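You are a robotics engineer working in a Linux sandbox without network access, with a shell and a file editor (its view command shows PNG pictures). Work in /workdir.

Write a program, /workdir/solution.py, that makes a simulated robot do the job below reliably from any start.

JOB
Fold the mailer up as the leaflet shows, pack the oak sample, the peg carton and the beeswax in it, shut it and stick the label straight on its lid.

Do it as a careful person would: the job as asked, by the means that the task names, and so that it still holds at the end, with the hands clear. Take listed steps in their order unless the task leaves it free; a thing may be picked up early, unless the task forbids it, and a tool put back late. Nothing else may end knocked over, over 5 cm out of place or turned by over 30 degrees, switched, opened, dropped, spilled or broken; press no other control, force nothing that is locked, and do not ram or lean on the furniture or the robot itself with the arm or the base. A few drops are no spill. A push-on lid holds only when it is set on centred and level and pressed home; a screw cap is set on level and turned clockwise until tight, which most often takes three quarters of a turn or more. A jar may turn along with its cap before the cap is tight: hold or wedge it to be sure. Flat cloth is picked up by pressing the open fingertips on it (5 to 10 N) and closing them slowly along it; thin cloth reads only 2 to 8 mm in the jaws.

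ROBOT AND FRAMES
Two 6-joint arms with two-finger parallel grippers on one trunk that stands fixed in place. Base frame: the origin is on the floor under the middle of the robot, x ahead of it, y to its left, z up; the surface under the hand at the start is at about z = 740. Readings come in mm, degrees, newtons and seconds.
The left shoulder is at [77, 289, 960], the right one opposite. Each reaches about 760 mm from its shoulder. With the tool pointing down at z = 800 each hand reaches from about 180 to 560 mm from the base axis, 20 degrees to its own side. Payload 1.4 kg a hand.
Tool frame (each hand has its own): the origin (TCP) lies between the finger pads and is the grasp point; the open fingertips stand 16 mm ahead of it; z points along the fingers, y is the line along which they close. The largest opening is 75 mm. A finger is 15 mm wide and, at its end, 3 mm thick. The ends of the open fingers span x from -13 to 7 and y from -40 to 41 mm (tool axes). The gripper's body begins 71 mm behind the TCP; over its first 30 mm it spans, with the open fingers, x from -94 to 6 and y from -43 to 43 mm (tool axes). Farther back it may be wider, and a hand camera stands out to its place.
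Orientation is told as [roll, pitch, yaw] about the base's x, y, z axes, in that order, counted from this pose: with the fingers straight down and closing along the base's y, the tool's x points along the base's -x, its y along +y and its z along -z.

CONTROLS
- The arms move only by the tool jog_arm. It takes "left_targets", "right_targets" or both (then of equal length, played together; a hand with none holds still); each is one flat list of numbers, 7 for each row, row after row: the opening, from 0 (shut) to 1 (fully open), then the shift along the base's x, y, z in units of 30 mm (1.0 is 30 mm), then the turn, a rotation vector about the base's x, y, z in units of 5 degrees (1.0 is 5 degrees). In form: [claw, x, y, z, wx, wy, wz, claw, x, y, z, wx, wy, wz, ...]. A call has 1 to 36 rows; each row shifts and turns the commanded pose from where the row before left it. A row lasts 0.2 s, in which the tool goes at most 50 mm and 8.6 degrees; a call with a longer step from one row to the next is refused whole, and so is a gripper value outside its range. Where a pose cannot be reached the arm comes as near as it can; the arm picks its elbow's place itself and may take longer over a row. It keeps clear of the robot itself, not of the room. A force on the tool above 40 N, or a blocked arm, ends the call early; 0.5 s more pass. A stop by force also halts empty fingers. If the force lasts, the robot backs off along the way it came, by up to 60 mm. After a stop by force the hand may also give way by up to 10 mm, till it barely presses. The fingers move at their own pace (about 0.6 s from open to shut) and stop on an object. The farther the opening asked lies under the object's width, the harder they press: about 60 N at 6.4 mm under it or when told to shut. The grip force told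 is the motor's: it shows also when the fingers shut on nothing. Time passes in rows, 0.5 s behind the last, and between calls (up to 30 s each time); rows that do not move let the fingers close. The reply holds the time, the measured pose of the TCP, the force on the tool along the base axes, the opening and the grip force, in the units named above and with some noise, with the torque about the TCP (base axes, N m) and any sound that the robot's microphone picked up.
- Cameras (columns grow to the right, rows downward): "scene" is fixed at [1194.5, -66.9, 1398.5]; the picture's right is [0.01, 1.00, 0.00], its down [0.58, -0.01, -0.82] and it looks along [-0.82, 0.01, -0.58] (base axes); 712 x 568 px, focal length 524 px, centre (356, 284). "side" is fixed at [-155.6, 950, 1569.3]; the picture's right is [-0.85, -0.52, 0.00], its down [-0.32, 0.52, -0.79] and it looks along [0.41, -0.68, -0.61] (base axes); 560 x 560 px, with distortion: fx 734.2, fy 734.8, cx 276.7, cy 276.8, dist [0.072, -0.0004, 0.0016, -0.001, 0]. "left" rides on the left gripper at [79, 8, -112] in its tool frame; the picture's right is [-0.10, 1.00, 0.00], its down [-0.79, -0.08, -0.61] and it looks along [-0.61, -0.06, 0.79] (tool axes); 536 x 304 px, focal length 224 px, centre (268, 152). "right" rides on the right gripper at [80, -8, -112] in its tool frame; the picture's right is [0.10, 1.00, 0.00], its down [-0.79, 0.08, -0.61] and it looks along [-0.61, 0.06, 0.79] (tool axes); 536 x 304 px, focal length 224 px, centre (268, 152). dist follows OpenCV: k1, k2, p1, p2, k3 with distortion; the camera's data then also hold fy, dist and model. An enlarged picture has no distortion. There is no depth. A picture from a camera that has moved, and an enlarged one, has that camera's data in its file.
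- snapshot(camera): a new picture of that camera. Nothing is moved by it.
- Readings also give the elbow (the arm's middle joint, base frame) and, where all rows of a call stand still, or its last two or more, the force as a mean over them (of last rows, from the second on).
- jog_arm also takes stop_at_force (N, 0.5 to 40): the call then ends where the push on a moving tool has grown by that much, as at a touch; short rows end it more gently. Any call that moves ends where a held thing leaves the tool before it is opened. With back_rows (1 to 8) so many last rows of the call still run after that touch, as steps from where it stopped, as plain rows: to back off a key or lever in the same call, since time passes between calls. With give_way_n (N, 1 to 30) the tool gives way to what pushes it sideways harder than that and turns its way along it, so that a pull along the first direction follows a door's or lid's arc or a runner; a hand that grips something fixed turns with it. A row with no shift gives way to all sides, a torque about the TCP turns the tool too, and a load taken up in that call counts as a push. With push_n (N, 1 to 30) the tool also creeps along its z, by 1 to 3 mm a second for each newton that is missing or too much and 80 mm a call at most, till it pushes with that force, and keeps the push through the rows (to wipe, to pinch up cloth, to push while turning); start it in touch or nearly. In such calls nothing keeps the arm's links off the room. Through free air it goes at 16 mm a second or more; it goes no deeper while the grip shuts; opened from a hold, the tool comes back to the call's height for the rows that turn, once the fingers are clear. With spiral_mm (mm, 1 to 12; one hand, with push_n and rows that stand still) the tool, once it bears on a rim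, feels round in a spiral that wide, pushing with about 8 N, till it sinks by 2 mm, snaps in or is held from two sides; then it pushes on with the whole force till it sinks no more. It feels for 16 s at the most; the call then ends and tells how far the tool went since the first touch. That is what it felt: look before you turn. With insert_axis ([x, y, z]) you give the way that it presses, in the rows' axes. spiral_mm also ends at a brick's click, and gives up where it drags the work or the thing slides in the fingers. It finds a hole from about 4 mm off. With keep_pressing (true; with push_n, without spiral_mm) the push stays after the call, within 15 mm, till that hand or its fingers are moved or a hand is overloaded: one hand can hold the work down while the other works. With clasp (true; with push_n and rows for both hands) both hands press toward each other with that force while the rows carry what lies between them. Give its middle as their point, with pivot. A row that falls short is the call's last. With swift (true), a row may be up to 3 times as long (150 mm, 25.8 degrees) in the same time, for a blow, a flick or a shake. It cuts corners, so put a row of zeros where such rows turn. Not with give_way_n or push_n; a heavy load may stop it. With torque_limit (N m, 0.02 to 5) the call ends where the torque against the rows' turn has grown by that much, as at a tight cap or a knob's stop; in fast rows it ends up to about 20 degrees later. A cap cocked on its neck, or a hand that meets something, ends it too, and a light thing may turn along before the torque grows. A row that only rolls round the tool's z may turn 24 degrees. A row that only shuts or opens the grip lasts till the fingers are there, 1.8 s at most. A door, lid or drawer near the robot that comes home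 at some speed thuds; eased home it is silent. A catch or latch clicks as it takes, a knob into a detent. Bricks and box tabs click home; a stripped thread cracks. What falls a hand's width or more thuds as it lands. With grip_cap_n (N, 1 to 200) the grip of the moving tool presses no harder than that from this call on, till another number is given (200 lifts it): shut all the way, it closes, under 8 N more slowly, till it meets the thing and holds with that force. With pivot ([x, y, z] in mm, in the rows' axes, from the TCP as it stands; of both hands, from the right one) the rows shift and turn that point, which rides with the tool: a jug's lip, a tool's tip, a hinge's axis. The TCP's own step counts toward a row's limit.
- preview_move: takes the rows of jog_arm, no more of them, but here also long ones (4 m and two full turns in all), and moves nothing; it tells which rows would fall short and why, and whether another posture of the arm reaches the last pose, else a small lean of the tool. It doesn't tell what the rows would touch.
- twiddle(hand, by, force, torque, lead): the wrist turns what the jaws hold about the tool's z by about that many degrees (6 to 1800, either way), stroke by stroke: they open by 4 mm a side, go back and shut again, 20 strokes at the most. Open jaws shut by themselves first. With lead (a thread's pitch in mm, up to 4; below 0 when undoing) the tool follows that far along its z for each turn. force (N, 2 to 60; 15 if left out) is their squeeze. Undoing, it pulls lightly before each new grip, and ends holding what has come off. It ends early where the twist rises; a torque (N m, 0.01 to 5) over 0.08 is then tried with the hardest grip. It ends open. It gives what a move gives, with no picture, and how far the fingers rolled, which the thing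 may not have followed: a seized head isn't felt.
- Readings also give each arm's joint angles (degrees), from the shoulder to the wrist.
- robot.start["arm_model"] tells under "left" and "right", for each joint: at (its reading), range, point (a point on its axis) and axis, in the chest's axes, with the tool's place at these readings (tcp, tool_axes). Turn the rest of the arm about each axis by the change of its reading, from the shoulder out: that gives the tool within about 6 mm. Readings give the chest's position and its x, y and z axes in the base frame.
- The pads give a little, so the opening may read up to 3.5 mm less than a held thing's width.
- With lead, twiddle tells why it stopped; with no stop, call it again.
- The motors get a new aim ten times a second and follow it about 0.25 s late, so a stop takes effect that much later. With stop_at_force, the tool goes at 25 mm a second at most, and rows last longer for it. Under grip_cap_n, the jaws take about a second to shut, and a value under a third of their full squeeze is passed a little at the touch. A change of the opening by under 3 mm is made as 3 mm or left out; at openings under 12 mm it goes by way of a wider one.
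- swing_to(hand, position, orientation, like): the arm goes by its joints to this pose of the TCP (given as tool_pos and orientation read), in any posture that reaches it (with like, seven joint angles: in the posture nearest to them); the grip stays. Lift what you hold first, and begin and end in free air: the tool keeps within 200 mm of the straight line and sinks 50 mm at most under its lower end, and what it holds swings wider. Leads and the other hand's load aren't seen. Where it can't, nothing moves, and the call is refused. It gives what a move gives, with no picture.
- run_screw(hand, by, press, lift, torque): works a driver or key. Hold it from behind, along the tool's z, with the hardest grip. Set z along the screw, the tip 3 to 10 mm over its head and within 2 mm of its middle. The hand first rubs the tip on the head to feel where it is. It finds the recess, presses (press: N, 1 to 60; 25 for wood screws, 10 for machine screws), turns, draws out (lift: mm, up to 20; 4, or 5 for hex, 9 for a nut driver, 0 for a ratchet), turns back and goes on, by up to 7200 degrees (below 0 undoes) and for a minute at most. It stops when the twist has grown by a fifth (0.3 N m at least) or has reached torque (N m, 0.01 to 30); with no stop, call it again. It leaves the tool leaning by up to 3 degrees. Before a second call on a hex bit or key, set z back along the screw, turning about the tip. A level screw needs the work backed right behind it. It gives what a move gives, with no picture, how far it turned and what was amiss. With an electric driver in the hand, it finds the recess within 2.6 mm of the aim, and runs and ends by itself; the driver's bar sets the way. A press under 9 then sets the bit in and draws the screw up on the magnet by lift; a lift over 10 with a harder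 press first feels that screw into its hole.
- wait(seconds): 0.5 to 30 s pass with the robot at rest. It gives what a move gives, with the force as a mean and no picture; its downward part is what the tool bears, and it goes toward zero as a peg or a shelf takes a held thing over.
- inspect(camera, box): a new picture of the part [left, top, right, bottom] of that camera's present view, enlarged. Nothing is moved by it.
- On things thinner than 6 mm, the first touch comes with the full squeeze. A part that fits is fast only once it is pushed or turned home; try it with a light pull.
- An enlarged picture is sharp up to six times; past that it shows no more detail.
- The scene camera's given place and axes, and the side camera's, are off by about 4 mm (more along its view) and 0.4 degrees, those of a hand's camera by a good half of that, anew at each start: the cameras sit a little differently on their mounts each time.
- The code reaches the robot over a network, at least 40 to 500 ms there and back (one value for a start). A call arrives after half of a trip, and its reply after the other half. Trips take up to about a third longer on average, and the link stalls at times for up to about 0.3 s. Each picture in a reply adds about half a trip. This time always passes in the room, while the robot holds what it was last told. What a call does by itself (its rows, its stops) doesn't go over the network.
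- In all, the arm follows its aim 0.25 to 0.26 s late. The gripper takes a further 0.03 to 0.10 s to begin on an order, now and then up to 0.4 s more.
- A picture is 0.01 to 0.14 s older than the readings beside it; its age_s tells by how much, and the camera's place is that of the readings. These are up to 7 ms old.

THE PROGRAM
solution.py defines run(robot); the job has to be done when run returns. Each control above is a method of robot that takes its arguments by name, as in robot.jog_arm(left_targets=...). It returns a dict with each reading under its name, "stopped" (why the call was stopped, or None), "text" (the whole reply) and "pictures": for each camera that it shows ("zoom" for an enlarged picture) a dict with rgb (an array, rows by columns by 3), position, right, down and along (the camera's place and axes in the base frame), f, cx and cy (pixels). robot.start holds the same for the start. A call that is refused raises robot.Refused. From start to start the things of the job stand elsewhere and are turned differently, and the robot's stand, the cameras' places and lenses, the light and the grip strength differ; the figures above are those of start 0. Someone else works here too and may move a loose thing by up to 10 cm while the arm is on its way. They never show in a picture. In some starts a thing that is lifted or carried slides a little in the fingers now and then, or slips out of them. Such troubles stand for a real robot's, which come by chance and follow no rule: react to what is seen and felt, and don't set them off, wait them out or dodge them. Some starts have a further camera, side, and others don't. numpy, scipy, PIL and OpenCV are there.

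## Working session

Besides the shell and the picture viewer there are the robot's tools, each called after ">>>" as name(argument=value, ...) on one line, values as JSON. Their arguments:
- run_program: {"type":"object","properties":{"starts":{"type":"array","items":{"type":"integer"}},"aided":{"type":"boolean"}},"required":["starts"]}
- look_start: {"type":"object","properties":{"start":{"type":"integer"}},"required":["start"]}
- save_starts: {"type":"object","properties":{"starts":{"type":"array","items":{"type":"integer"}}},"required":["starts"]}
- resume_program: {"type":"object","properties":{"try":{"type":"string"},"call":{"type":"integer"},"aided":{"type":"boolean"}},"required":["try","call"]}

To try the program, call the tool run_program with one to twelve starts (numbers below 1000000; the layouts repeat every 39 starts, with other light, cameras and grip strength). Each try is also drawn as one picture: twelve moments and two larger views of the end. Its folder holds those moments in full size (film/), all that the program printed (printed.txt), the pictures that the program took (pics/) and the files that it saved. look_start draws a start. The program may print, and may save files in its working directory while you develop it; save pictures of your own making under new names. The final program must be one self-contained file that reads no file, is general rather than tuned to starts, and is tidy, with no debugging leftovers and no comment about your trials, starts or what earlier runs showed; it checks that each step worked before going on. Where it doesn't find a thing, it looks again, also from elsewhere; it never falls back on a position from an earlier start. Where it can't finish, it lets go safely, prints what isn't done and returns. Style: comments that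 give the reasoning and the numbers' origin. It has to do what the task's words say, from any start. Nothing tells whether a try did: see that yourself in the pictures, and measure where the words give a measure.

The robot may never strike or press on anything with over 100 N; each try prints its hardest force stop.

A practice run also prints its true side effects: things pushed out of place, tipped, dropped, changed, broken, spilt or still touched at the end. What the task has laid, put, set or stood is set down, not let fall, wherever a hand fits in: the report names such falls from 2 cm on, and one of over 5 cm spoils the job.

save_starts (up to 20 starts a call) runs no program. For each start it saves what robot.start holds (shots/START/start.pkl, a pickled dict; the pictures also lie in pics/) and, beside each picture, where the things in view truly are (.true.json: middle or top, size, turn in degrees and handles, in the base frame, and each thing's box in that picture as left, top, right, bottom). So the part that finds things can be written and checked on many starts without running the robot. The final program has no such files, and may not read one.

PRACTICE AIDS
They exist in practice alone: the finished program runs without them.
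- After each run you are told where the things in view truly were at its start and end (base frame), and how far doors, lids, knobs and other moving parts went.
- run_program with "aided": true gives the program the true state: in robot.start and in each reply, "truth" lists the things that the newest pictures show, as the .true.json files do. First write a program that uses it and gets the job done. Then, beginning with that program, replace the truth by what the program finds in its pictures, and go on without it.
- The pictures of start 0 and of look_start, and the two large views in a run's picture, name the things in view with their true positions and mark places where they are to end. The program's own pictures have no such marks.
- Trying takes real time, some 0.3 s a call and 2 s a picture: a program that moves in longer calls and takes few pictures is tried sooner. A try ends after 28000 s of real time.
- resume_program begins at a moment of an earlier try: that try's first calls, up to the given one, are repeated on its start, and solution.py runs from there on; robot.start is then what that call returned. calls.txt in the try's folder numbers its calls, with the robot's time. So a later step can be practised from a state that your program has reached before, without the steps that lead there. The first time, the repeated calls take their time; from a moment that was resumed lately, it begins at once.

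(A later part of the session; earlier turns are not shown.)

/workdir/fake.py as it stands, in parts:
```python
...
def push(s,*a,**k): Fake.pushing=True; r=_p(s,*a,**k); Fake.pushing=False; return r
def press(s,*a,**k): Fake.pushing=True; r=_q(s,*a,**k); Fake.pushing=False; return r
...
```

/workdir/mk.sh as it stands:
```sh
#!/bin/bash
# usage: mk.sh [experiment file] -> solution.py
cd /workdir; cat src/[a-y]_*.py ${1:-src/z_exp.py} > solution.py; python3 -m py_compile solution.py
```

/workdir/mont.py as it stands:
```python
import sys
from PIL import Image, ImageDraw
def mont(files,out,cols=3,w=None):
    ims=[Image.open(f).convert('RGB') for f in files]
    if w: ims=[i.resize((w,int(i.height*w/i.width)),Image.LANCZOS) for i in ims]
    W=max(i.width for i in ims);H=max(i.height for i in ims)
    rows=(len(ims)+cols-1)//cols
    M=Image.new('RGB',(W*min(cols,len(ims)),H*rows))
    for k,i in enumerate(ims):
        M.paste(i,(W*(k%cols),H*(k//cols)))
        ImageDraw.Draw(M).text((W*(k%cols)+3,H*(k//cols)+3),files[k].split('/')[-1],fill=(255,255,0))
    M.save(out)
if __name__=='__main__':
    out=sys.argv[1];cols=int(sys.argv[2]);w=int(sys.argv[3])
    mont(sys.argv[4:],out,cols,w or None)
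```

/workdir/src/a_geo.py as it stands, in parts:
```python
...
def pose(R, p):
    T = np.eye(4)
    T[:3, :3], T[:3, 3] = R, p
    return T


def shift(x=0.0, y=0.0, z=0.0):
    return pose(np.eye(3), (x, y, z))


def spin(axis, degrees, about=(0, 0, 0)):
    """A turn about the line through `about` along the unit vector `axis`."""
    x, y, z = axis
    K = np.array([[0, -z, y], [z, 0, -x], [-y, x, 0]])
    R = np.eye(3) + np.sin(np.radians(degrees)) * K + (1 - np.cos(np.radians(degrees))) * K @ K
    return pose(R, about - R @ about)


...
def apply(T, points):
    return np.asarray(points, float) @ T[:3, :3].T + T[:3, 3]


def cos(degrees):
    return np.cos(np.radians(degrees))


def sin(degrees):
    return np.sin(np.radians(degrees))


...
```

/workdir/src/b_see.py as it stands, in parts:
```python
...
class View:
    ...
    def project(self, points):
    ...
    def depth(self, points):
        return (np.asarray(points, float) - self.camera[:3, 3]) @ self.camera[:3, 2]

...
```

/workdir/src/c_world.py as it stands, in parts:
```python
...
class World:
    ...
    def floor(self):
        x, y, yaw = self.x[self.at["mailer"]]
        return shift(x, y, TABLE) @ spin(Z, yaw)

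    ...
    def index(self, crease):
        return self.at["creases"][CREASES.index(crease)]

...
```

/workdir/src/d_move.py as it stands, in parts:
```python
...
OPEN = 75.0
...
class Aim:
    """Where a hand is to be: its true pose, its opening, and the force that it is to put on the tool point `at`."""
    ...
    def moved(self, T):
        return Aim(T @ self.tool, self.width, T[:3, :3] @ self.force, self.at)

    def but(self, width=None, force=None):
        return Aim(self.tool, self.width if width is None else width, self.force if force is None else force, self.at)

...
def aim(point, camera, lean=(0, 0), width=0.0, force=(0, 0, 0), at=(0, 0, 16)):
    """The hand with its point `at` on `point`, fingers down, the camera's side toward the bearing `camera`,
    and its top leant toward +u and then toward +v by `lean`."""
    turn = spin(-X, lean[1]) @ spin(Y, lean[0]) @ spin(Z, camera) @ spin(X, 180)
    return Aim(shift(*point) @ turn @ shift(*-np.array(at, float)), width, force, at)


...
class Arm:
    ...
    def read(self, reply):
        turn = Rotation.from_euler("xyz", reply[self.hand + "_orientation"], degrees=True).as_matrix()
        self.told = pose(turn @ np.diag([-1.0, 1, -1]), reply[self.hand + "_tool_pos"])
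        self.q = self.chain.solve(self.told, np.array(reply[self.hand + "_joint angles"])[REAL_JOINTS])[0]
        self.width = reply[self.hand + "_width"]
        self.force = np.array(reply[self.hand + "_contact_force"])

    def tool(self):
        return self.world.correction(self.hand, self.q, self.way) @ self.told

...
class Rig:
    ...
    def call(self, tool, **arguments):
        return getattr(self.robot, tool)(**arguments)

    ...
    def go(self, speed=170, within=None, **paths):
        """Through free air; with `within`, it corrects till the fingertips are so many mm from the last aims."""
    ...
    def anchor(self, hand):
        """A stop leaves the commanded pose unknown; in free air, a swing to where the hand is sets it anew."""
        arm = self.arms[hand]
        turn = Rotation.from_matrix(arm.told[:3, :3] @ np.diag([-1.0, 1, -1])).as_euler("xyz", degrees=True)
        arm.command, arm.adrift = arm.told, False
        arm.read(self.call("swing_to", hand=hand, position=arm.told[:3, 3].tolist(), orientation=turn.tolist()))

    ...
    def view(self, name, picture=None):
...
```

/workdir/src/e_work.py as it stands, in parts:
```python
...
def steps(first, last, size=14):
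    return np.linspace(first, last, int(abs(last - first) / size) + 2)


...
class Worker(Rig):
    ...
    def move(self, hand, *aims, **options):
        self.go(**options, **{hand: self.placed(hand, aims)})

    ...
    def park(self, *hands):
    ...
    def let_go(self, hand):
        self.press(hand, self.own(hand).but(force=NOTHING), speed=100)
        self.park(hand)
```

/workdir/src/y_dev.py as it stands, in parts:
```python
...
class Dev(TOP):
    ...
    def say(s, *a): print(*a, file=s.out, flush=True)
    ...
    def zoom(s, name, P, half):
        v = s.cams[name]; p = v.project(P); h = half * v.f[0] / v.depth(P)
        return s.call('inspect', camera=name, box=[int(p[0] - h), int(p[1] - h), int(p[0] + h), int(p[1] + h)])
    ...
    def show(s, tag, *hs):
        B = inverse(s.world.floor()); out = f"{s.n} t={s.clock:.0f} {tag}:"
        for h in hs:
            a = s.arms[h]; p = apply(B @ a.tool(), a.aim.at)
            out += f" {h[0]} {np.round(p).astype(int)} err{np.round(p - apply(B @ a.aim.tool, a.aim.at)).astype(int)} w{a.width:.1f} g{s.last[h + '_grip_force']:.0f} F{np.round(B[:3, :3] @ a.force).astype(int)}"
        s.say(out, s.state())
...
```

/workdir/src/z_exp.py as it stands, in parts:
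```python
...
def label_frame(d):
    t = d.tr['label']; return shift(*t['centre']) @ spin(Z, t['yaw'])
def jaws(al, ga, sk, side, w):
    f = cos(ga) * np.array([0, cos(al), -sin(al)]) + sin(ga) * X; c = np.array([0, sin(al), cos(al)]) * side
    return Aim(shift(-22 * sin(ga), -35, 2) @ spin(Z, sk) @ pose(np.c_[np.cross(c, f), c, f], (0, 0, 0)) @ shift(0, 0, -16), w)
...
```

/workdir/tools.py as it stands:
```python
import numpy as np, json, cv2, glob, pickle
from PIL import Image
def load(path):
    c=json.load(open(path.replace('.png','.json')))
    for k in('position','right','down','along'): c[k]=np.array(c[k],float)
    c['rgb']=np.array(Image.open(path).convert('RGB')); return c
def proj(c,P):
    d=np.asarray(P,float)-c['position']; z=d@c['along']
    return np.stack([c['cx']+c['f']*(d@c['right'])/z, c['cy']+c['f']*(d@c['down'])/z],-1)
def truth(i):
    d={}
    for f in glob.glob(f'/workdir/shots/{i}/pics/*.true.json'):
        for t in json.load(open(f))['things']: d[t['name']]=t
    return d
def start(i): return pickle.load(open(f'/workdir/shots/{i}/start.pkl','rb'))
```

```bash
cd /workdir; python3 - <<'E'
s=open('src/z_exp.py').read()
i=s.index('def jaws(')
s=s[:i]+'''def jaws(phi, sk, al, side, s, w=0):
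    p = np.array([-22 * sin(phi), -37, 0]); f = np.array([sin(phi), cos(phi), 0]); c = Z * side
    down = np.array([-sin(sk), cos(sk), 0])
    return Aim(spin(np.cross(Z, down), al, p + s * down) @ pose(np.c_[np.cross(c, f), c, f], p) @ shift(0, 0, -12), w)
def handzoom(d, hand, P, half):
    v = d.view(hand); c = v.project(P); h = half * v.f[0] / v.depth(P)
    d.call('inspect', camera=hand, box=[int(max(c[0] - h, 0)), int(max(c[1] - h * .8, 0)), int(min(c[0] + h, 535)), int(min(c[1] + h * .8, 303))])
def lshow(d, tag):
    d.show(tag, 'right'); d.say('    ', {k: v for k, v in d.tr['label'].items() if k not in ('box', 'name')}, 'label' in d.fresh)
def lab(d):
    L = label_frame(d); d.park('left'); d.anchor('right')
    def views(P, half=90):
        d.zoom('side', P, half)
    G = jaws(15, 0, 60, -1, 16, 40); back = G.moved(shift(*-30 * G.tool[:3, 2]))
    d.go(right=[back.moved(L @ shift(z=50)), back.moved(L)], within=2)
    d.go(right=[G.moved(L)], within=1.5, speed=60); views(apply(L, (0, -30, 0)), 60); lshow(d, 'around')
    d.push(50, 5, right=[G.but(0).moved(L)]); views(apply(L, (0, -30, 0)), 60); lshow(d, 'pinched')
    d.push(50, 1, right=[jaws(15, 0, 60, -1, 90).moved(L), jaws(15, 0, 60, -1, 90).moved(L @ shift(z=30))]); views(apply(L, (0, 0, 60))); lshow(d, 'peeled')
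def laying(s, al=45, w=0):
    return jaws(15, 0, al, -1, s, w).moved(shift(20.5, 0, 72))
def lviews(d, half=100):
    P = apply(d.world.floor(), (20, 0, 90)); d.zoom('scene', P, half); d.zoom('side', P, half); handzoom(d, 'left', P, half)
def lay(d):
    d.move('left', aim((170, 40, 130), 0, (35, 0), OPEN))
    d.move('right', laying(87).moved(shift(z=50)), laying(87).moved(shift(z=12)), within=1.5); lviews(d); lshow(d, 'over')
    for s in (80, 50, 14):
        d.press('right', laying(s), speed=40, rest=1); lviews(d); lshow(d, f'laid {s}')
def off(d):
    G = laying(14, w=14)
    d.press('right', G, rest=3); lviews(d); lshow(d, 'opened')
    d.press('right', G.moved(shift(0, -25, 15)), speed=40, rest=1); lviews(d); lshow(d, 'away')
'''
open('src/z_exp.py','w').write(s)
E
./mk.sh; FROM=shut V=37 python3 fake.py 37
```

```text
start 37 cpu 0.6 41 t=29 away: r [ 16 -55  94] 
   5 ['r bar 17 (0.6) #1 finger'] < 6 t=10 around
   12 ['gap 26 (0.7) #11 finger-palm'] < 16 t=20 over
```

>>> resume_program(try="050_start37", call=508, aided=true)

```text
start 37: the program ran to its end; ended at 816 s after 49 calls; force stops 0; side effects: none; picture: runs/052_start37/film.png
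truly, at the start (base frame, mm): mailer middle [343.0, -45.0, 741.0], turned -116.0 degrees; oak sample middle [519.0, 358.0, 748.0], turned 151.0 degrees; mailer inside top [346.0, -47.0, 743.0], turned -116.0 degrees; peg carton middle [386.0, 349.0, 748.0], turned -138.0 degrees; beeswax middle [224.0, 333.0, 748.0], turned -176.0 degrees; label middle [269.0, -366.0, 815.0], turned -113.0 degrees; mailer front wall middle [258.0, -5.0, 741.0], turned to 0.0 degrees (shut 90.0, open 0.0); mailer left front ear middle [310.0, 99.0, 741.0], turned to -0.0 degrees (shut 90.0, open 0.0); mailer left inner wall middle [430.0, 138.0, 741.0], turned to 0.0 degrees (shut 90.0, open 0.0); mailer right front ear middle [209.0, -110.0, 741.0], turned to -0.0 degrees (shut 90.0, open 0.0); mailer left wall top middle [414.0, 104.0, 741.0], turned to 0.0 degrees (shut 90.0, open 0.0); mailer right outer wall middle [287.0, -161.0, 741.0], turned to -0.0 degrees (shut 90.0, open 0.0); mailer left outer wall middle [398.0, 70.0, 741.0], turned to -0.0 degrees (shut 90.0, open 0.0); mailer right wall top middle [271.0, -195.0, 741.0], turned to 0.0 degrees (shut 90.0, open 0.0); mailer back wall middle [427.0, -86.0, 741.0], turned to -0.0 degrees (shut 90.0, open 0.0); mailer right back ear middle [375.0, -190.0, 741.0], turned to 0.0 degrees (shut 90.0, open 0.0)
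truly, at the end (base frame, mm): mailer middle [390.0, 8.0, 741.0], turned -88.0 degrees; oak sample middle [519.0, 358.0, 748.0], turned 151.0 degrees; peg carton middle [386.0, 349.0, 748.0], turned -138.0 degrees; beeswax middle [224.0, 333.0, 748.0], turned -176.0 degrees; label middle [269.0, -366.0, 815.0], turned -113.0 degrees; mailer front wall middle [331.0, 6.0, 776.0], turned to 89.3 degrees (shut 90.0, open 0.0); mailer tuck flap middle [334.0, 6.0, 775.0], turned to 88.4 degrees (shut 90.0, open 0.0); mailer lid middle [390.0, 8.0, 808.0], turned to 91.3 degrees (shut 90.0, open 0.0); mailer right wall top middle [392.0, -82.0, 810.0], turned to 93.0 degrees (shut 90.0, open 0.0); mailer right front ear middle [359.0, -83.0, 775.0], turned to 89.6 degrees (shut 90.0, open 0.0); mailer right lid wing middle [393.0, -73.0, 782.0], turned to 92.6 degrees (shut 90.0, open 0.0); mailer right inner wall middle [392.0, -79.0, 776.0], turned to 86.4 degrees (shut 90.0, open 0.0); mailer right outer wall middle [392.0, -86.0, 776.0], turned to 89.6 degrees (shut 90.0, open 0.0); mailer left wall top middle [387.0, 98.0, 811.0], turned to 86.5 degrees (shut 90.0, open 0.0); mailer left lid wing middle [389.0, 88.0, 783.0], turned to 93.5 degrees (shut 90.0, open 0.0); mailer left inner wall middle [388.0, 94.0, 777.0], turned to 92.9 degrees (shut 90.0, open 0.0)
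truly, parts that move: mailer front wall turns from 90 (shut) to 0 (open) degrees: 0 at the start, 0 to 89.3 on the way, 89.3 at the end; mailer left front ear turns from 90 (shut) to 0 (open) degrees: -0 at the start, -0 to -0 on the way, -0 at the end; mailer left inner wall turns from 90 (shut) to 0 (open) degrees: 0 at the start, 0 to 92.9 on the way, 92.9 at the end; mailer right front ear turns from 90 (shut) to 0 (open) degrees: -0 at the start, -0 to 89.6 on the way, 89.6 at the end; mailer left wall top turns from 90 (shut) to 0 (open) degrees: 0 at the start, 0 to 86.5 on the way, 86.5 at the end; mailer right outer wall turns from 90 (shut) to 0 (open) degrees: -0 at the start, -0 to 89.6 on the way, 89.6 at the end; mailer left outer wall turns from 90 (shut) to 0 (open) degrees: -0 at the start, -0 to 89.6 on the way, 89.6 at the end; mailer right wall top turns from 90 (shut) to 0 (open) degrees: 0 at the start, 0 to 93 on the way, 93 at the end
```

```bash
cd /workdir; sed -E 's/M=.*//' runs/052_start37/log.txt | cut -c1-250; python3 mont.py tmp/m.png 6 320 $(ls runs/052_start37/pics/*zoom.png | tail -21)
```

```text
resumed /workdir/ckpt/37_shut_774.2.pkl 774.2
516 t=784 around: r [ 357 -156   88] err[ 0 -2  3] w40.4 g0 F[-15  -6  23] 
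     {'centre': [269.0, -370.0, 824.0], 'size': [76.0, 100.0, 0.0], 'yaw': -113.0, 'tilt': 0, 'foot_top_z': [814.0, 834.0]} True
518 t=787 pinched: r [ 364 -163   80] err[ 6 -9 -5] w0.0 g40 F[-3 -3  6] 
     {'centre': [269.0, -367.0, 817.0], 'size': [76.0, 100.0, 0.0], 'yaw': -113.0, 'tilt': 0, 'foot_top_z': [814.0, 820.0]} True
520 t=790 peeled: r [ 379 -120  182] err[6 0 2] w0.0 g39 F[ 0  0 -3] 
     {'centre': [269.0, -366.0, 815.0], 'size': [76.0, 100.0, 0.0], 'yaw': -113.0, 'tilt': 0, 'foot_top_z': [814.0, 816.0]} True
== lab done at call 521 t=791
530 t=799 over: r [ 16  -9 143] err[0 0 0] w0.0 g40 F[ 0  1 -2] 
     {'centre': [269.0, -366.0, 815.0], 'size': [76.0, 100.0, 0.0], 'yaw': -113.0, 'tilt': 0, 'foot_top_z': [814.0, 816.0]} True
535 t=802 laid 80: r [ 20 -13 117] err[ 4 -2 -9] w0.0 g39 F[-4  2  1] 
     {'centre': [269.0, -366.0, 815.0], 'size': [76.0, 100.0, 0.0], 'yaw': -113.0, 'tilt': 0, 'foot_top_z': [814.0, 816.0]} True
540 t=804 laid 50: r [ 20 -21  97] err[ 4 -2 -7] w0.0 g39 F[1 0 2] 
     {'centre': [269.0, -366.0, 815.0], 'size': [76.0, 100.0, 0.0], 'yaw': -113.0, 'tilt': 0, 'foot_top_z': [814.0, 816.0]} True
545 t=807 laid 14: r [ 20 -29  76] err[ 4  1 -3] w0.0 g40 F[0 1 4] 
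     {'centre': [269.0, -366.0, 815.0], 'size': [76.0, 100.0, 0.0], 'yaw': -113.0, 'tilt': 0, 'foot_top_z': [814.0, 816.0]} True
== lay done at call 546 t=809
551 t=811 opened: r [ 21 -26  82] err[5 4 3] w13.7 g0 F[1 1 4] 
     {'centre': [269.0, -366.0, 815.0], 'size': [76.0, 100.0, 0.0], 'yaw': -113.0, 'tilt': 0, 'foot_top_z': [814.0, 816.0]} True
556 t=814 away: r [ 22 -54  95] err[6 1 1] w13.9 g0 F[-4  1 -1] 
     {'centre': [269.0, -366.0, 815.0], 'size': [76.0, 100.0, 0.0], 'yaw': -113.0, 'tilt': 0, 'foot_top_z': [814.0, 816.0]} True
== off done at call 557 t=816
```

View /workdir/tmp/m.png

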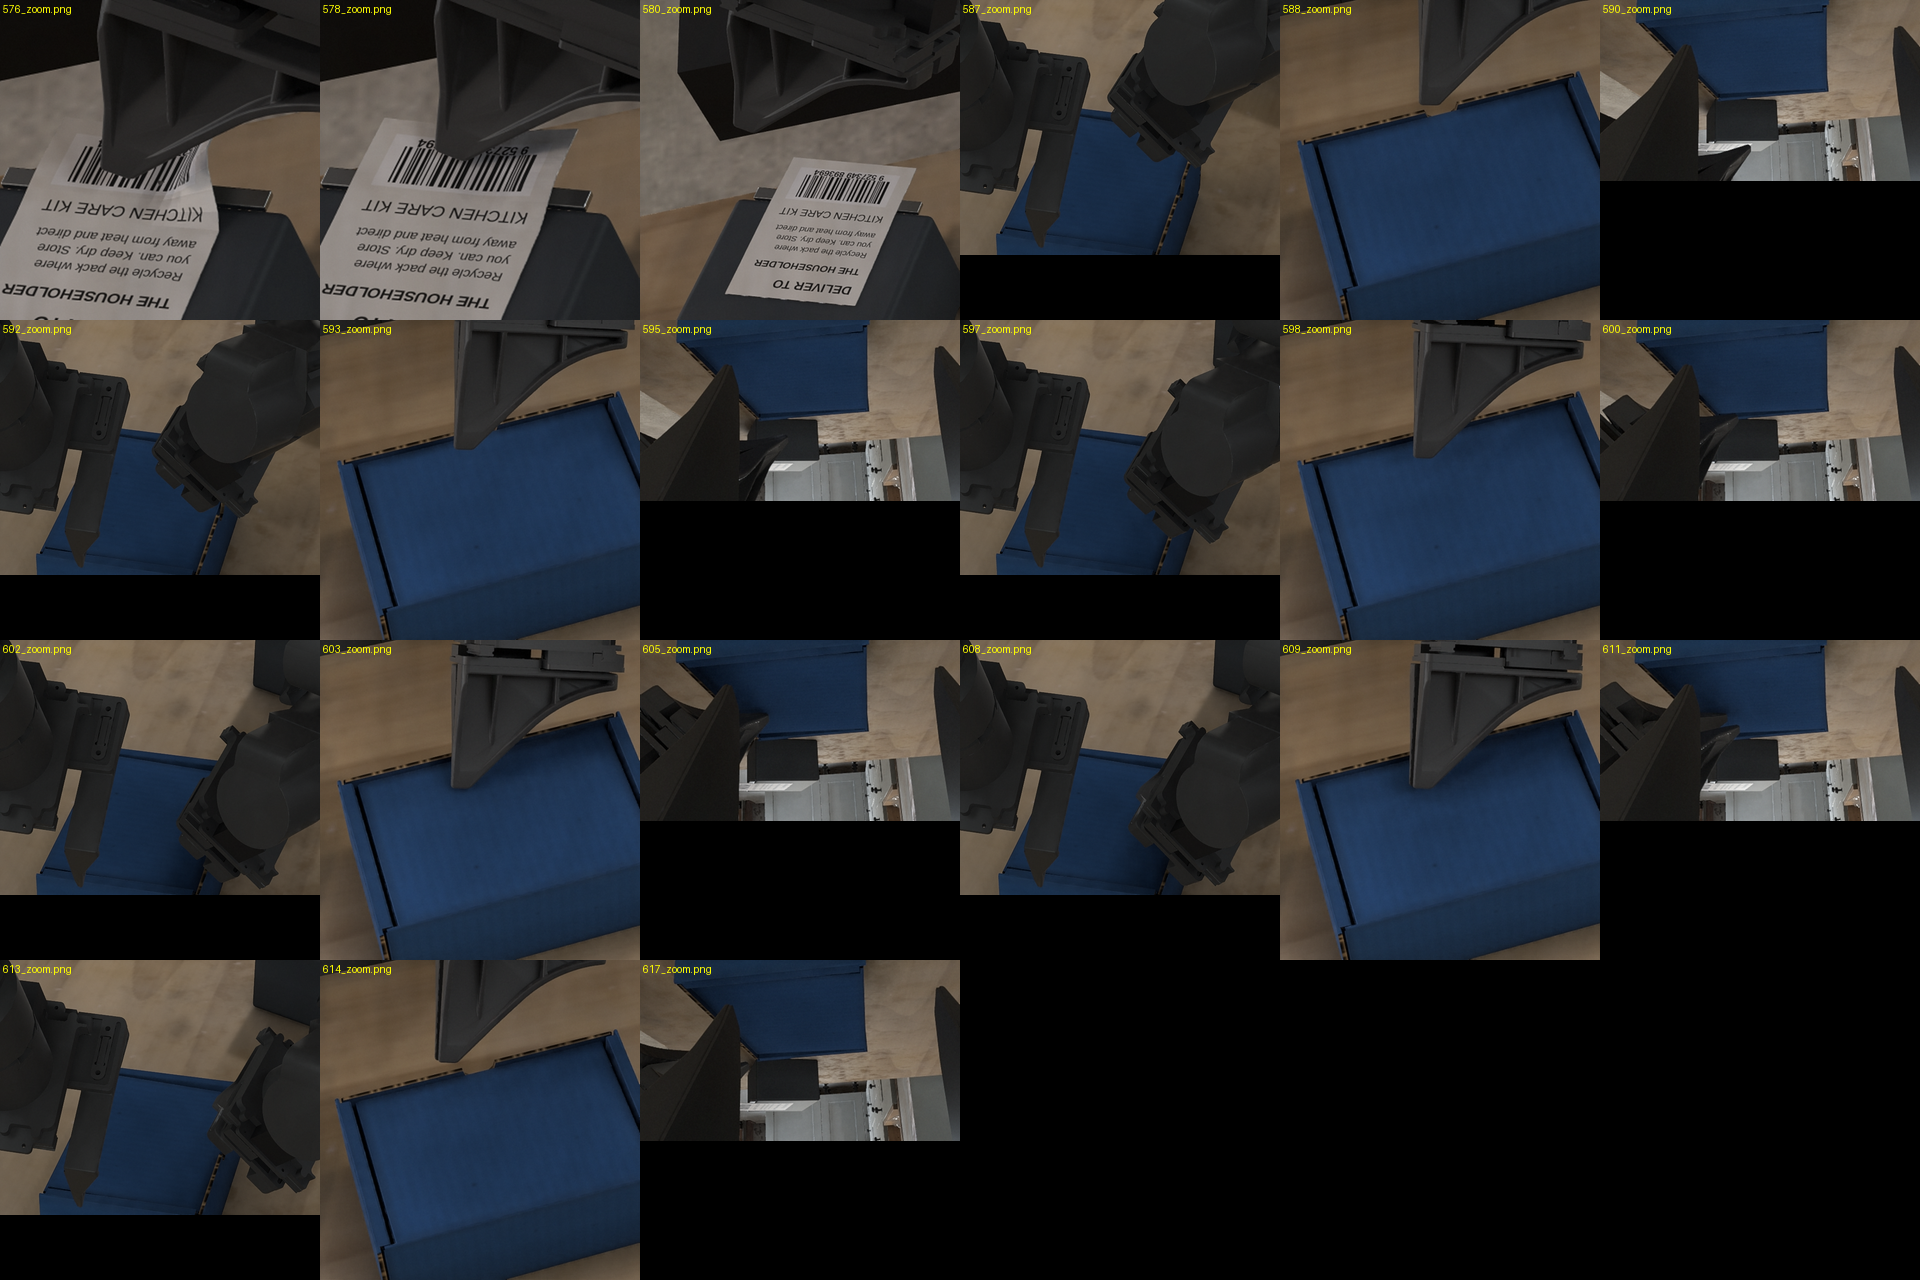

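```bash
cd /workdir; python3 - <<'E'
s=open('src/z_exp.py').read()
i=s.index("    G = jaws(15, 0, 60, -1, 16, 40)"); j=s.index("    d.push(50, 1, right=[jaws(15, 0, 60, -1, 90)")
s=s[:i]+'''    al = 60
    def under(th, w, off=0):
        e = lambda a: np.array([0, -29 * cos(a), 29 * sin(a)])
        return jaws(15, 0, al, -1, 16, w).moved(L @ shift(*e(th) - e(al) + (w / 2 - off) * np.array([0, sin(al), cos(al)])))
    G = under(0, 56, 7); back = G.moved(shift(*-35 * G.tool[:3, 2]))
    d.go(right=[back.moved(shift(z=50)), back], within=2)
    d.go(right=[G], within=1.5, speed=60); views(apply(L, (0, -30, 0)), 60); lshow(d, 'around')
    d.push(30, 1, right=[under(th, np.interp(th, (0, al), (56, 16))) for th in steps(0, al, 12)]); views(apply(L, (0, -30, 0)), 60); lshow(d, 'lifted')
    d.push(50, 4, right=[under(al, 0)]); views(apply(L, (0, -30, 0)), 60); lshow(d, 'pinched')
'''+s[j:]
s=s.replace("aim((170, 40, 130), 0, (35, 0), OPEN)","aim((150, 30, 170), 0, (30, 0), OPEN)")
open('src/z_exp.py','w').write(s)
E
./mk.sh; FROM=shut V=37 python3 fake.py 37
```

```text
start 37 cpu 0.7 43 t=31 away: r [ 16 -55  94] 
   4 ['r bar 9 (0.3) #10 finger'] < 6 t=10 around
   5 ['r bar 8 (0.3) #0 finger'] < 6 t=10 around
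   7 ['r bar 10 (0.4) #0 w4'] < 8 t=13 lifted
   14 ['gap 7 (0.2) #10 finger-palm'] < 18 t=23 over
   19 ['gap 20 (0.6) #0 finger-finger'] < 23 t=25 laid 80
   24 ['gap 23 (0.7) #0 finger-palm'] < 28 t=26 laid 50
```

>>> resume_program(try="050_start37", call=508, aided=true)

```text
start 37: the program ran to its end; ended at 813 s after 46 calls; force stops 0; side effects: care label is still touched; picture: runs/053_start37/film.png
truly, at the start (base frame, mm): mailer middle [343.0, -45.0, 741.0], turned -116.0 degrees; oak sample middle [519.0, 358.0, 748.0], turned 151.0 degrees; mailer inside top [346.0, -47.0, 743.0], turned -116.0 degrees; peg carton middle [386.0, 349.0, 748.0], turned -138.0 degrees; beeswax middle [224.0, 333.0, 748.0], turned -176.0 degrees; label middle [269.0, -366.0, 815.0], turned -113.0 degrees; mailer front wall middle [258.0, -5.0, 741.0], turned to 0.0 degrees (shut 90.0, open 0.0); mailer left front ear middle [310.0, 99.0, 741.0], turned to -0.0 degrees (shut 90.0, open 0.0); mailer left inner wall middle [430.0, 138.0, 741.0], turned to 0.0 degrees (shut 90.0, open 0.0); mailer right front ear middle [209.0, -110.0, 741.0], turned to -0.0 degrees (shut 90.0, open 0.0); mailer left wall top middle [414.0, 104.0, 741.0], turned to 0.0 degrees (shut 90.0, open 0.0); mailer right outer wall middle [287.0, -161.0, 741.0], turned to -0.0 degrees (shut 90.0, open 0.0); mailer left outer wall middle [398.0, 70.0, 741.0], turned to -0.0 degrees (shut 90.0, open 0.0); mailer right wall top middle [271.0, -195.0, 741.0], turned to 0.0 degrees (shut 90.0, open 0.0); mailer back wall middle [427.0, -86.0, 741.0], turned to -0.0 degrees (shut 90.0, open 0.0); mailer right back ear middle [375.0, -190.0, 741.0], turned to 0.0 degrees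 (shut 90.0, open 0.0)
truly, at the end (base frame, mm): mailer middle [357.0, 2.0, 745.0], turned -92.0 degrees; oak sample middle [519.0, 358.0, 748.0], turned 151.0 degrees; peg carton middle [386.0, 349.0, 748.0], turned -138.0 degrees; beeswax middle [224.0, 333.0, 748.0], turned -176.0 degrees; label middle [361.0, -18.0, 825.0], turned -92.0 degrees; mailer lid middle [358.0, 4.0, 811.0], turned to 91.4 degrees (shut 90.0, open 0.0); mailer tuck flap middle [301.0, 5.0, 778.0], turned to 88.2 degrees (shut 90.0, open 0.0); mailer front wall middle [298.0, 5.0, 779.0], turned to 89.4 degrees (shut 90.0, open 0.0); mailer right wall top middle [355.0, -86.0, 816.0], turned to 93.0 degrees (shut 90.0, open 0.0); mailer right lid wing middle [356.0, -77.0, 788.0], turned to 92.6 degrees (shut 90.0, open 0.0); mailer right front ear middle [322.0, -86.0, 781.0], turned to 89.6 degrees (shut 90.0, open 0.0); mailer right inner wall middle [355.0, -83.0, 782.0], turned to 86.4 degrees (shut 90.0, open 0.0); mailer right outer wall middle [354.0, -90.0, 782.0], turned to 89.6 degrees (shut 90.0, open 0.0); mailer back wall middle [416.0, 1.0, 779.0], turned to 90.9 degrees (shut 90.0, open 0.0); mailer left wall top middle [361.0, 94.0, 811.0], turned to 86.5 degrees (shut 90.0, open 0.0); mailer left lid wing middle [362.0, 84.0, 783.0], turned to 93.5 degrees (shut 90.0, open 0.0)
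truly, parts that move: mailer front wall turns from 90 (shut) to 0 (open) degrees: 0 at the start, 0 to 89.4 on the way, 89.4 at the end; mailer left front ear turns from 90 (shut) to 0 (open) degrees: -0 at the start, -0 to -0 on the way, -0 at the end; mailer left inner wall turns from 90 (shut) to 0 (open) degrees: 0 at the start, 0 to 92.9 on the way, 92.9 at the end; mailer right front ear turns from 90 (shut) to 0 (open) degrees: -0 at the start, -0 to 89.6 on the way, 89.6 at the end; mailer left wall top turns from 90 (shut) to 0 (open) degrees: 0 at the start, 0 to 86.5 on the way, 86.5 at the end; mailer right outer wall turns from 90 (shut) to 0 (open) degrees: -0 at the start, -0 to 89.6 on the way, 89.6 at the end; mailer left outer wall turns from 90 (shut) to 0 (open) degrees: -0 at the start, -0 to 89.6 on the way, 89.6 at the end; mailer right wall top turns from 90 (shut) to 0 (open) degrees: 0 at the start, 0 to 93 on the way, 93 at the end
```

```bash
cd /workdir; sed -E 's/M=.*//' runs/053_start37/log.txt | cut -c1-250; python3 mont.py tmp/m.png 6 300 $(ls runs/053_start37/pics/*zoom.png | tail -22 | awk 'NR<=4 || (NR-5)%3!=0')
```

```text
resumed /workdir/ckpt/37_shut_774.2.pkl 774.2
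513 t=781 around: r [ 359 -151   70] err[ 0  0 -1] w56.2 g0 F[-3  0  2] 
     {'centre': [269.0, -366.0, 815.0], 'size': [76.0, 100.0, 0.0], 'yaw': -113.0, 'tilt': 0, 'foot_top_z': [814.0, 816.0]} True
515 t=784 lifted: r [ 360 -145   92] err[0 3 2] w15.8 g0 F[ 0  1 -3] 
     {'centre': [275.0, -369.0, 829.0], 'size': [76.0, 100.0, 0.0], 'yaw': -113.0, 'tilt': 0, 'foot_top_z': [815.0, 843.0]} True
517 t=786 pinched: r [ 357 -149   89] err[0 5 3] w0.3 g56 F[2 1 3] 
     {'centre': [276.0, -369.0, 830.0], 'size': [76.0, 100.0, 0.0], 'yaw': -113.0, 'tilt': 0, 'foot_top_z': [815.0, 844.0]} True
519 t=789 peeled: r [ 374 -120  181] err[1 1 2] w0.3 g56 F[-1  1 -2] 
     {'centre': [288.0, -376.0, 892.0], 'size': [76.0, 100.0, 0.0], 'yaw': -113.0, 'tilt': 65, 'foot_top_z': [847.0, 937.0]} True
== lab done at call 520 t=791
527 t=796 over: r [ 16  -7 143] err[0 1 0] w0.3 g56 F[-6  1  0] 
     {'centre': [400.0, -14.0, 853.0], 'size': [76.0, 100.0, 0.0], 'yaw': -89.0, 'tilt': 53, 'foot_top_z': [813.0, 892.0]} True
532 t=799 laid 80: r [ 16 -11 127] err[1 0 1] w0.3 g56 F[1 1 2] 
     {'centre': [404.0, -14.0, 844.0], 'size': [76.0, 100.0, 0.0], 'yaw': -89.0, 'tilt': 39, 'foot_top_z': [812.0, 875.0]} True
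537 t=802 laid 50: r [ 16 -20 106] err[ 0 -1  1] w0.3 g56 F[2 0 3] 
     {'centre': [400.0, -14.0, 833.0], 'size': [76.0, 100.0, 0.0], 'yaw': -89.0, 'tilt': 23, 'foot_top_z': [812.0, 854.0]} True
542 t=804 laid 14: r [ 15 -29  84] err[0 1 5] w0.3 g56 F[-1  1  3] 
     {'centre': [392.0, -14.0, 821.0], 'size': [76.0, 100.0, 0.0], 'yaw': -89.0, 'tilt': 2, 'foot_top_z': [809.0, 833.0]} True
== lay done at call 543 t=806
548 t=808 opened: r [ 16 -28  85] err[0 2 6] w14.2 g0 F[1 0 3] 
     {'centre': [390.0, -14.0, 819.0], 'size': [76.0, 100.0, 0.0], 'yaw': -89.0, 'tilt': 2, 'foot_top_z': [809.0, 829.0]} True
553 t=811 away: r [ 16 -55  93] err[ 0  1 -2] w14.2 g1 F[-5  2 -2] 
     {'centre': [361.0, -18.0, 825.0], 'size': [76.0, 100.0, 0.0], 'yaw': -92.0, 'tilt': 3, 'foot_top_z': [811.0, 838.0]} True
== off done at call 554 t=813
```

View /workdir/tmp/m.png

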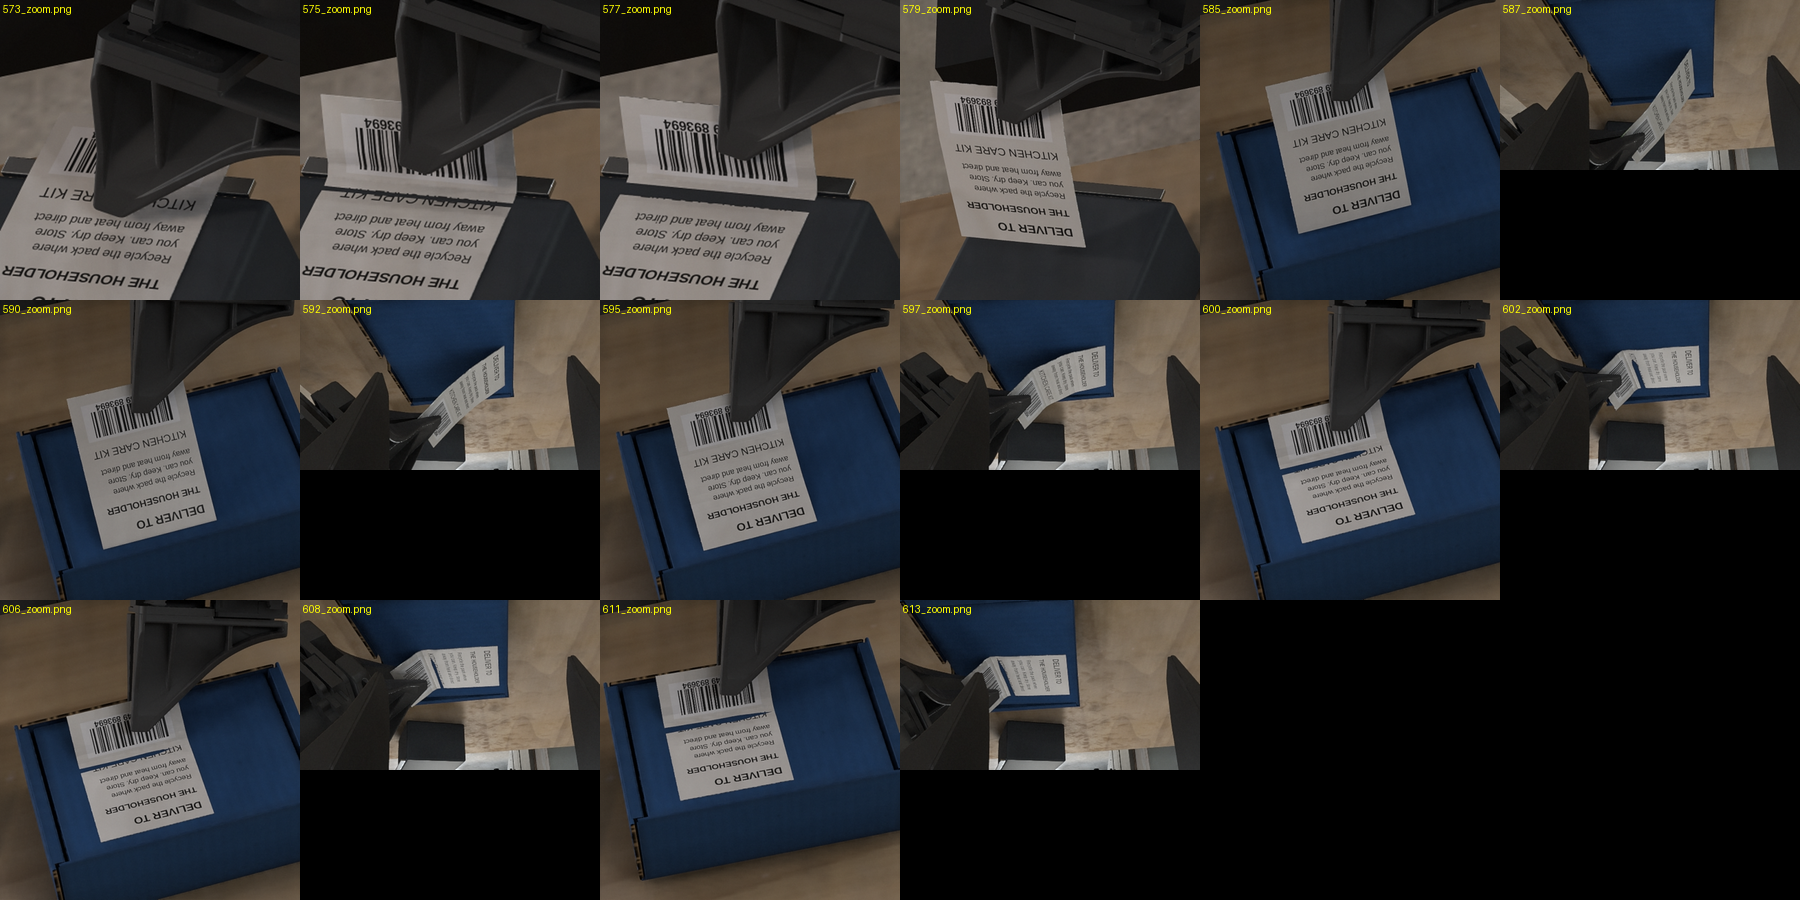

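```bash
cd /workdir; python3 - <<'E'
s=open('src/z_exp.py').read()
i=s.index("def off(d):")
s=s[:i]+'''def off(d):
    on = aim((-5, 22, 71), 0, (28, 0))
    d.move('left', on.moved(shift(25, 0, 40)), on.moved(shift(z=7)), within=2); d.press('left', on, on.but(force=-14 * Z), rest=1); d.show('holds', 'left')
    G = laying(14, w=14)
    d.press('right', G, rest=3); lshow(d, 'opened')
    for k, s in enumerate((12, 24, 36, 50, 70)):
        d.press('right', G.moved(shift(0, -s, -2)), speed=40, rest=1); d.zoom('side', apply(d.world.floor(), (20, 0, 90)), 100); lshow(d, f'away {s}')
    d.let_go('left'); d.park('right'); lviews(d); lshow(d, 'free')
'''
open('src/z_exp.py','w').write(s)
E
./mk.sh; FROM=shut V=37 python3 fake.py 37
```

```text
start 37 cpu 0.9 53 t=47 free: r [200 -10 100] 
   4 ['r bar 9 (0.3) #10 finger'] < 6 t=10 around
   5 ['r bar 8 (0.3) #0 finger'] < 6 t=10 around
   7 ['r bar 10 (0.4) #0 w4'] < 8 t=13 lifted
   14 ['gap 7 (0.2) #10 finger-palm'] < 18 t=23 over
   19 ['gap 20 (0.6) #0 finger-finger'] < 23 t=25 laid 80
   24 ['gap 23 (0.7) #0 finger-palm'] < 28 t=26 laid 50
   34 ['gap 9 (0.3) #5 finger-finger'] < 35 t=32 holds
   35 ['gap -1 (-0.0) #2 w4-finger'] < 35 t=32 holds
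   36 ['gap -1 (-0.0) #0 palm-finger'] < 36 t=34 opened
   37 ['gap -4 (-0.1) #2 w4-palm'] < 38 t=35 away 12
   39 ['gap 0 (0.0) #0 w4-palm'] < 40 t=37 away 24
   41 ['gap 7 (0.2) #0 finger-finger'] < 42 t=38 away 36
   43 ['gap 17 (0.5) #0 finger-finger'] < 44 t=39 away 50
   45 ['r bar 19 (0.7) #3 palm'] < 46 t=41 away 70
```

```bash
cd /workdir; python3 - <<'E'
s=open('src/z_exp.py').read()
s=s.replace("on = aim((-5, 22, 71), 0, (28, 0))","on = aim((88, -5, 73), -90, (22, -5))").replace("force=-14 * Z","force=-22 * Z").replace("(12, 24, 36, 50, 70)","(12, 24, 36, 50, 62)")
open('src/z_exp.py','w').write(s)
E
./mk.sh; FROM=shut V=37 python3 fake.py 37 | tail -n +8
```

```text
   34 ['gap -1 (-0.0) #12 palm-w4'] < 35 t=34 holds
   35 ['gap -3 (-0.1) #2 palm-w4'] < 35 t=34 holds
   36 ['gap 2 (0.1) #0 palm-palm'] < 36 t=36 opened
   37 ['gap 3 (0.1) #0 palm-finger'] < 38 t=37 away 12
   39 ['gap 2 (0.1) #0 palm-w4'] < 40 t=38 away 24
   41 ['gap 4 (0.1) #0 palm-w4'] < 42 t=40 away 36
   43 ['gap 11 (0.3) #0 palm-w4'] < 44 t=41 away 50
   45 ['gap 19 (0.6) #0 palm-w4'] < 46 t=43 away 62
```

>>> resume_program(try="053_start37", call=543, aided=true)

```text
start 37: the program ran to its end; ended at 810 s after 1 calls; force stops 0; side effects: care label is still touched; picture: runs/054_start37/film.png
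truly, at the start (base frame, mm): mailer middle [343.0, -45.0, 741.0], turned -116.0 degrees; oak sample middle [519.0, 358.0, 748.0], turned 151.0 degrees; mailer inside top [346.0, -47.0, 743.0], turned -116.0 degrees; peg carton middle [386.0, 349.0, 748.0], turned -138.0 degrees; beeswax middle [224.0, 333.0, 748.0], turned -176.0 degrees; label middle [269.0, -366.0, 815.0], turned -113.0 degrees; mailer front wall middle [258.0, -5.0, 741.0], turned to 0.0 degrees (shut 90.0, open 0.0); mailer left front ear middle [310.0, 99.0, 741.0], turned to -0.0 degrees (shut 90.0, open 0.0); mailer left inner wall middle [430.0, 138.0, 741.0], turned to 0.0 degrees (shut 90.0, open 0.0); mailer right front ear middle [209.0, -110.0, 741.0], turned to -0.0 degrees (shut 90.0, open 0.0); mailer left wall top middle [414.0, 104.0, 741.0], turned to 0.0 degrees (shut 90.0, open 0.0); mailer right outer wall middle [287.0, -161.0, 741.0], turned to -0.0 degrees (shut 90.0, open 0.0); mailer left outer wall middle [398.0, 70.0, 741.0], turned to -0.0 degrees (shut 90.0, open 0.0); mailer right wall top middle [271.0, -195.0, 741.0], turned to 0.0 degrees (shut 90.0, open 0.0); mailer back wall middle [427.0, -86.0, 741.0], turned to -0.0 degrees (shut 90.0, open 0.0); mailer right back ear middle [375.0, -190.0, 741.0], turned to 0.0 degrees (shut 90.0, open 0.0)
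truly, at the end (base frame, mm): mailer middle [388.0, 9.0, 741.0], turned -89.0 degrees; oak sample middle [519.0, 358.0, 748.0], turned 151.0 degrees; peg carton middle [386.0, 349.0, 748.0], turned -138.0 degrees; beeswax middle [224.0, 333.0, 748.0], turned -176.0 degrees; label middle [393.0, -14.0, 821.0], turned -89.0 degrees; mailer lid middle [389.0, 9.0, 808.0], turned to 91.4 degrees (shut 90.0, open 0.0); mailer left wall top middle [386.0, 99.0, 811.0], turned to 86.5 degrees (shut 90.0, open 0.0); mailer tuck flap middle [332.0, 7.0, 775.0], turned to 88.2 degrees (shut 90.0, open 0.0); mailer front wall middle [329.0, 7.0, 776.0], turned to 89.4 degrees (shut 90.0, open 0.0); mailer right wall top middle [390.0, -81.0, 810.0], turned to 93.0 degrees (shut 90.0, open 0.0); mailer left outer wall middle [386.0, 102.0, 776.0], turned to 89.6 degrees (shut 90.0, open 0.0); mailer left inner wall middle [386.0, 95.0, 777.0], turned to 92.9 degrees (shut 90.0, open 0.0); mailer right lid wing middle [391.0, -72.0, 782.0], turned to 92.7 degrees (shut 90.0, open 0.0); mailer right front ear middle [357.0, -82.0, 775.0], turned to 89.6 degrees (shut 90.0, open 0.0); mailer right inner wall middle [390.0, -78.0, 776.0], turned to 86.4 degrees (shut 90.0, open 0.0); mailer right outer wall middle [390.0, -85.0, 776.0], turned to 89.6 degrees (shut 90.0, open 0.0)
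truly, parts that move: mailer front wall turns from 90 (shut) to 0 (open) degrees: 0 at the start, 0 to 89.4 on the way, 89.4 at the end; mailer left front ear turns from 90 (shut) to 0 (open) degrees: -0 at the start, -0 to -0 on the way, -0 at the end; mailer left inner wall turns from 90 (shut) to 0 (open) degrees: 0 at the start, 0 to 92.9 on the way, 92.9 at the end; mailer right front ear turns from 90 (shut) to 0 (open) degrees: -0 at the start, -0 to 89.6 on the way, 89.6 at the end; mailer left wall top turns from 90 (shut) to 0 (open) degrees: 0 at the start, 0 to 86.5 on the way, 86.5 at the end; mailer right outer wall turns from 90 (shut) to 0 (open) degrees: -0 at the start, -0 to 89.6 on the way, 89.6 at the end; mailer left outer wall turns from 90 (shut) to 0 (open) degrees: -0 at the start, -0 to 89.6 on the way, 89.6 at the end; mailer right wall top turns from 90 (shut) to 0 (open) degrees: 0 at the start, 0 to 93 on the way, 93 at the end
Traceback (most recent call last):
  File "solution.py", line 1469, in run
    step(); d.checkpoint(name)
    ~~~~^^
  File "solution.py", line 1516, in <lambda>
    ('lab', lambda: lab(d)), ('lay', lambda: lay(d)), ('off', lambda: off(d)),
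                                                                      ~~~^^^
  File "solution.py", line 1554, in off
    d.move('left', on.moved(shift(25, 0, 40)), on.moved(shift(z=7)), within=2); d.press('left', on, on.but(force=-22 * Z), rest=1); d.show('holds', 'left')
    ~~~~~~^^^^^^^^^^^^^^^^^^^^^^^^^^^^^^^^^^^^^^^^^^^^^^^^^^^^^^^^^^^^^^^^^^^^
  File "solution.py", line 826, in move
    self.go(**options, **{hand: self.placed(hand, aims)})
    ~~~~~~~^^^^^^^^^^^^^^^^^^^^^^^^^^^^^^^^^^^^^^^^^^^^^^
  File "solution.py", line 750, in go
    self.play(paths, speed, rest=1 if within else 0)
    ~~~~~~~~~^^^^^^^^^^^^^^^^^^^^^^^^^^^^^^^^^^^^^^^
  File "solution.py", line 739, in play
    raise Hindered(stop)
<run_path>.Hindered: a pose was out of reach
```

```bash
cd /workdir; sed -E 's/(M=[^ ]*) .*/\1/' runs/054_start37/log.txt | cut -c1-250; python3 mont.py tmp/m.png 4 400 $(ls runs/054_start37/pics/*zoom.png | tail -8)
```

```text
resumed /workdir/ckpt/37_lay_806.2.pkl 806.2
   544 ['left hand out of reach, approached as far as the arm can: row 13 (row 13: the arm would meet the other arm; short by 15.0 mm and 0.0 degrees)']ls: cannot access 'runs/054_start37/pics/*zoom.png': No such file or directory
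Traceback (most recent call last):
  File "/workdir/mont.py", line 15, in <module>
    mont(sys.argv[4:],out,cols,w or None)
    ~~~~^^^^^^^^^^^^^^^^^^^^^^^^^^^^^^^^^
  File "/workdir/mont.py", line 6, in mont
    W=max(i.width for i in ims);H=max(i.height for i in ims)
ValueError: max() iterable argument is empty
```

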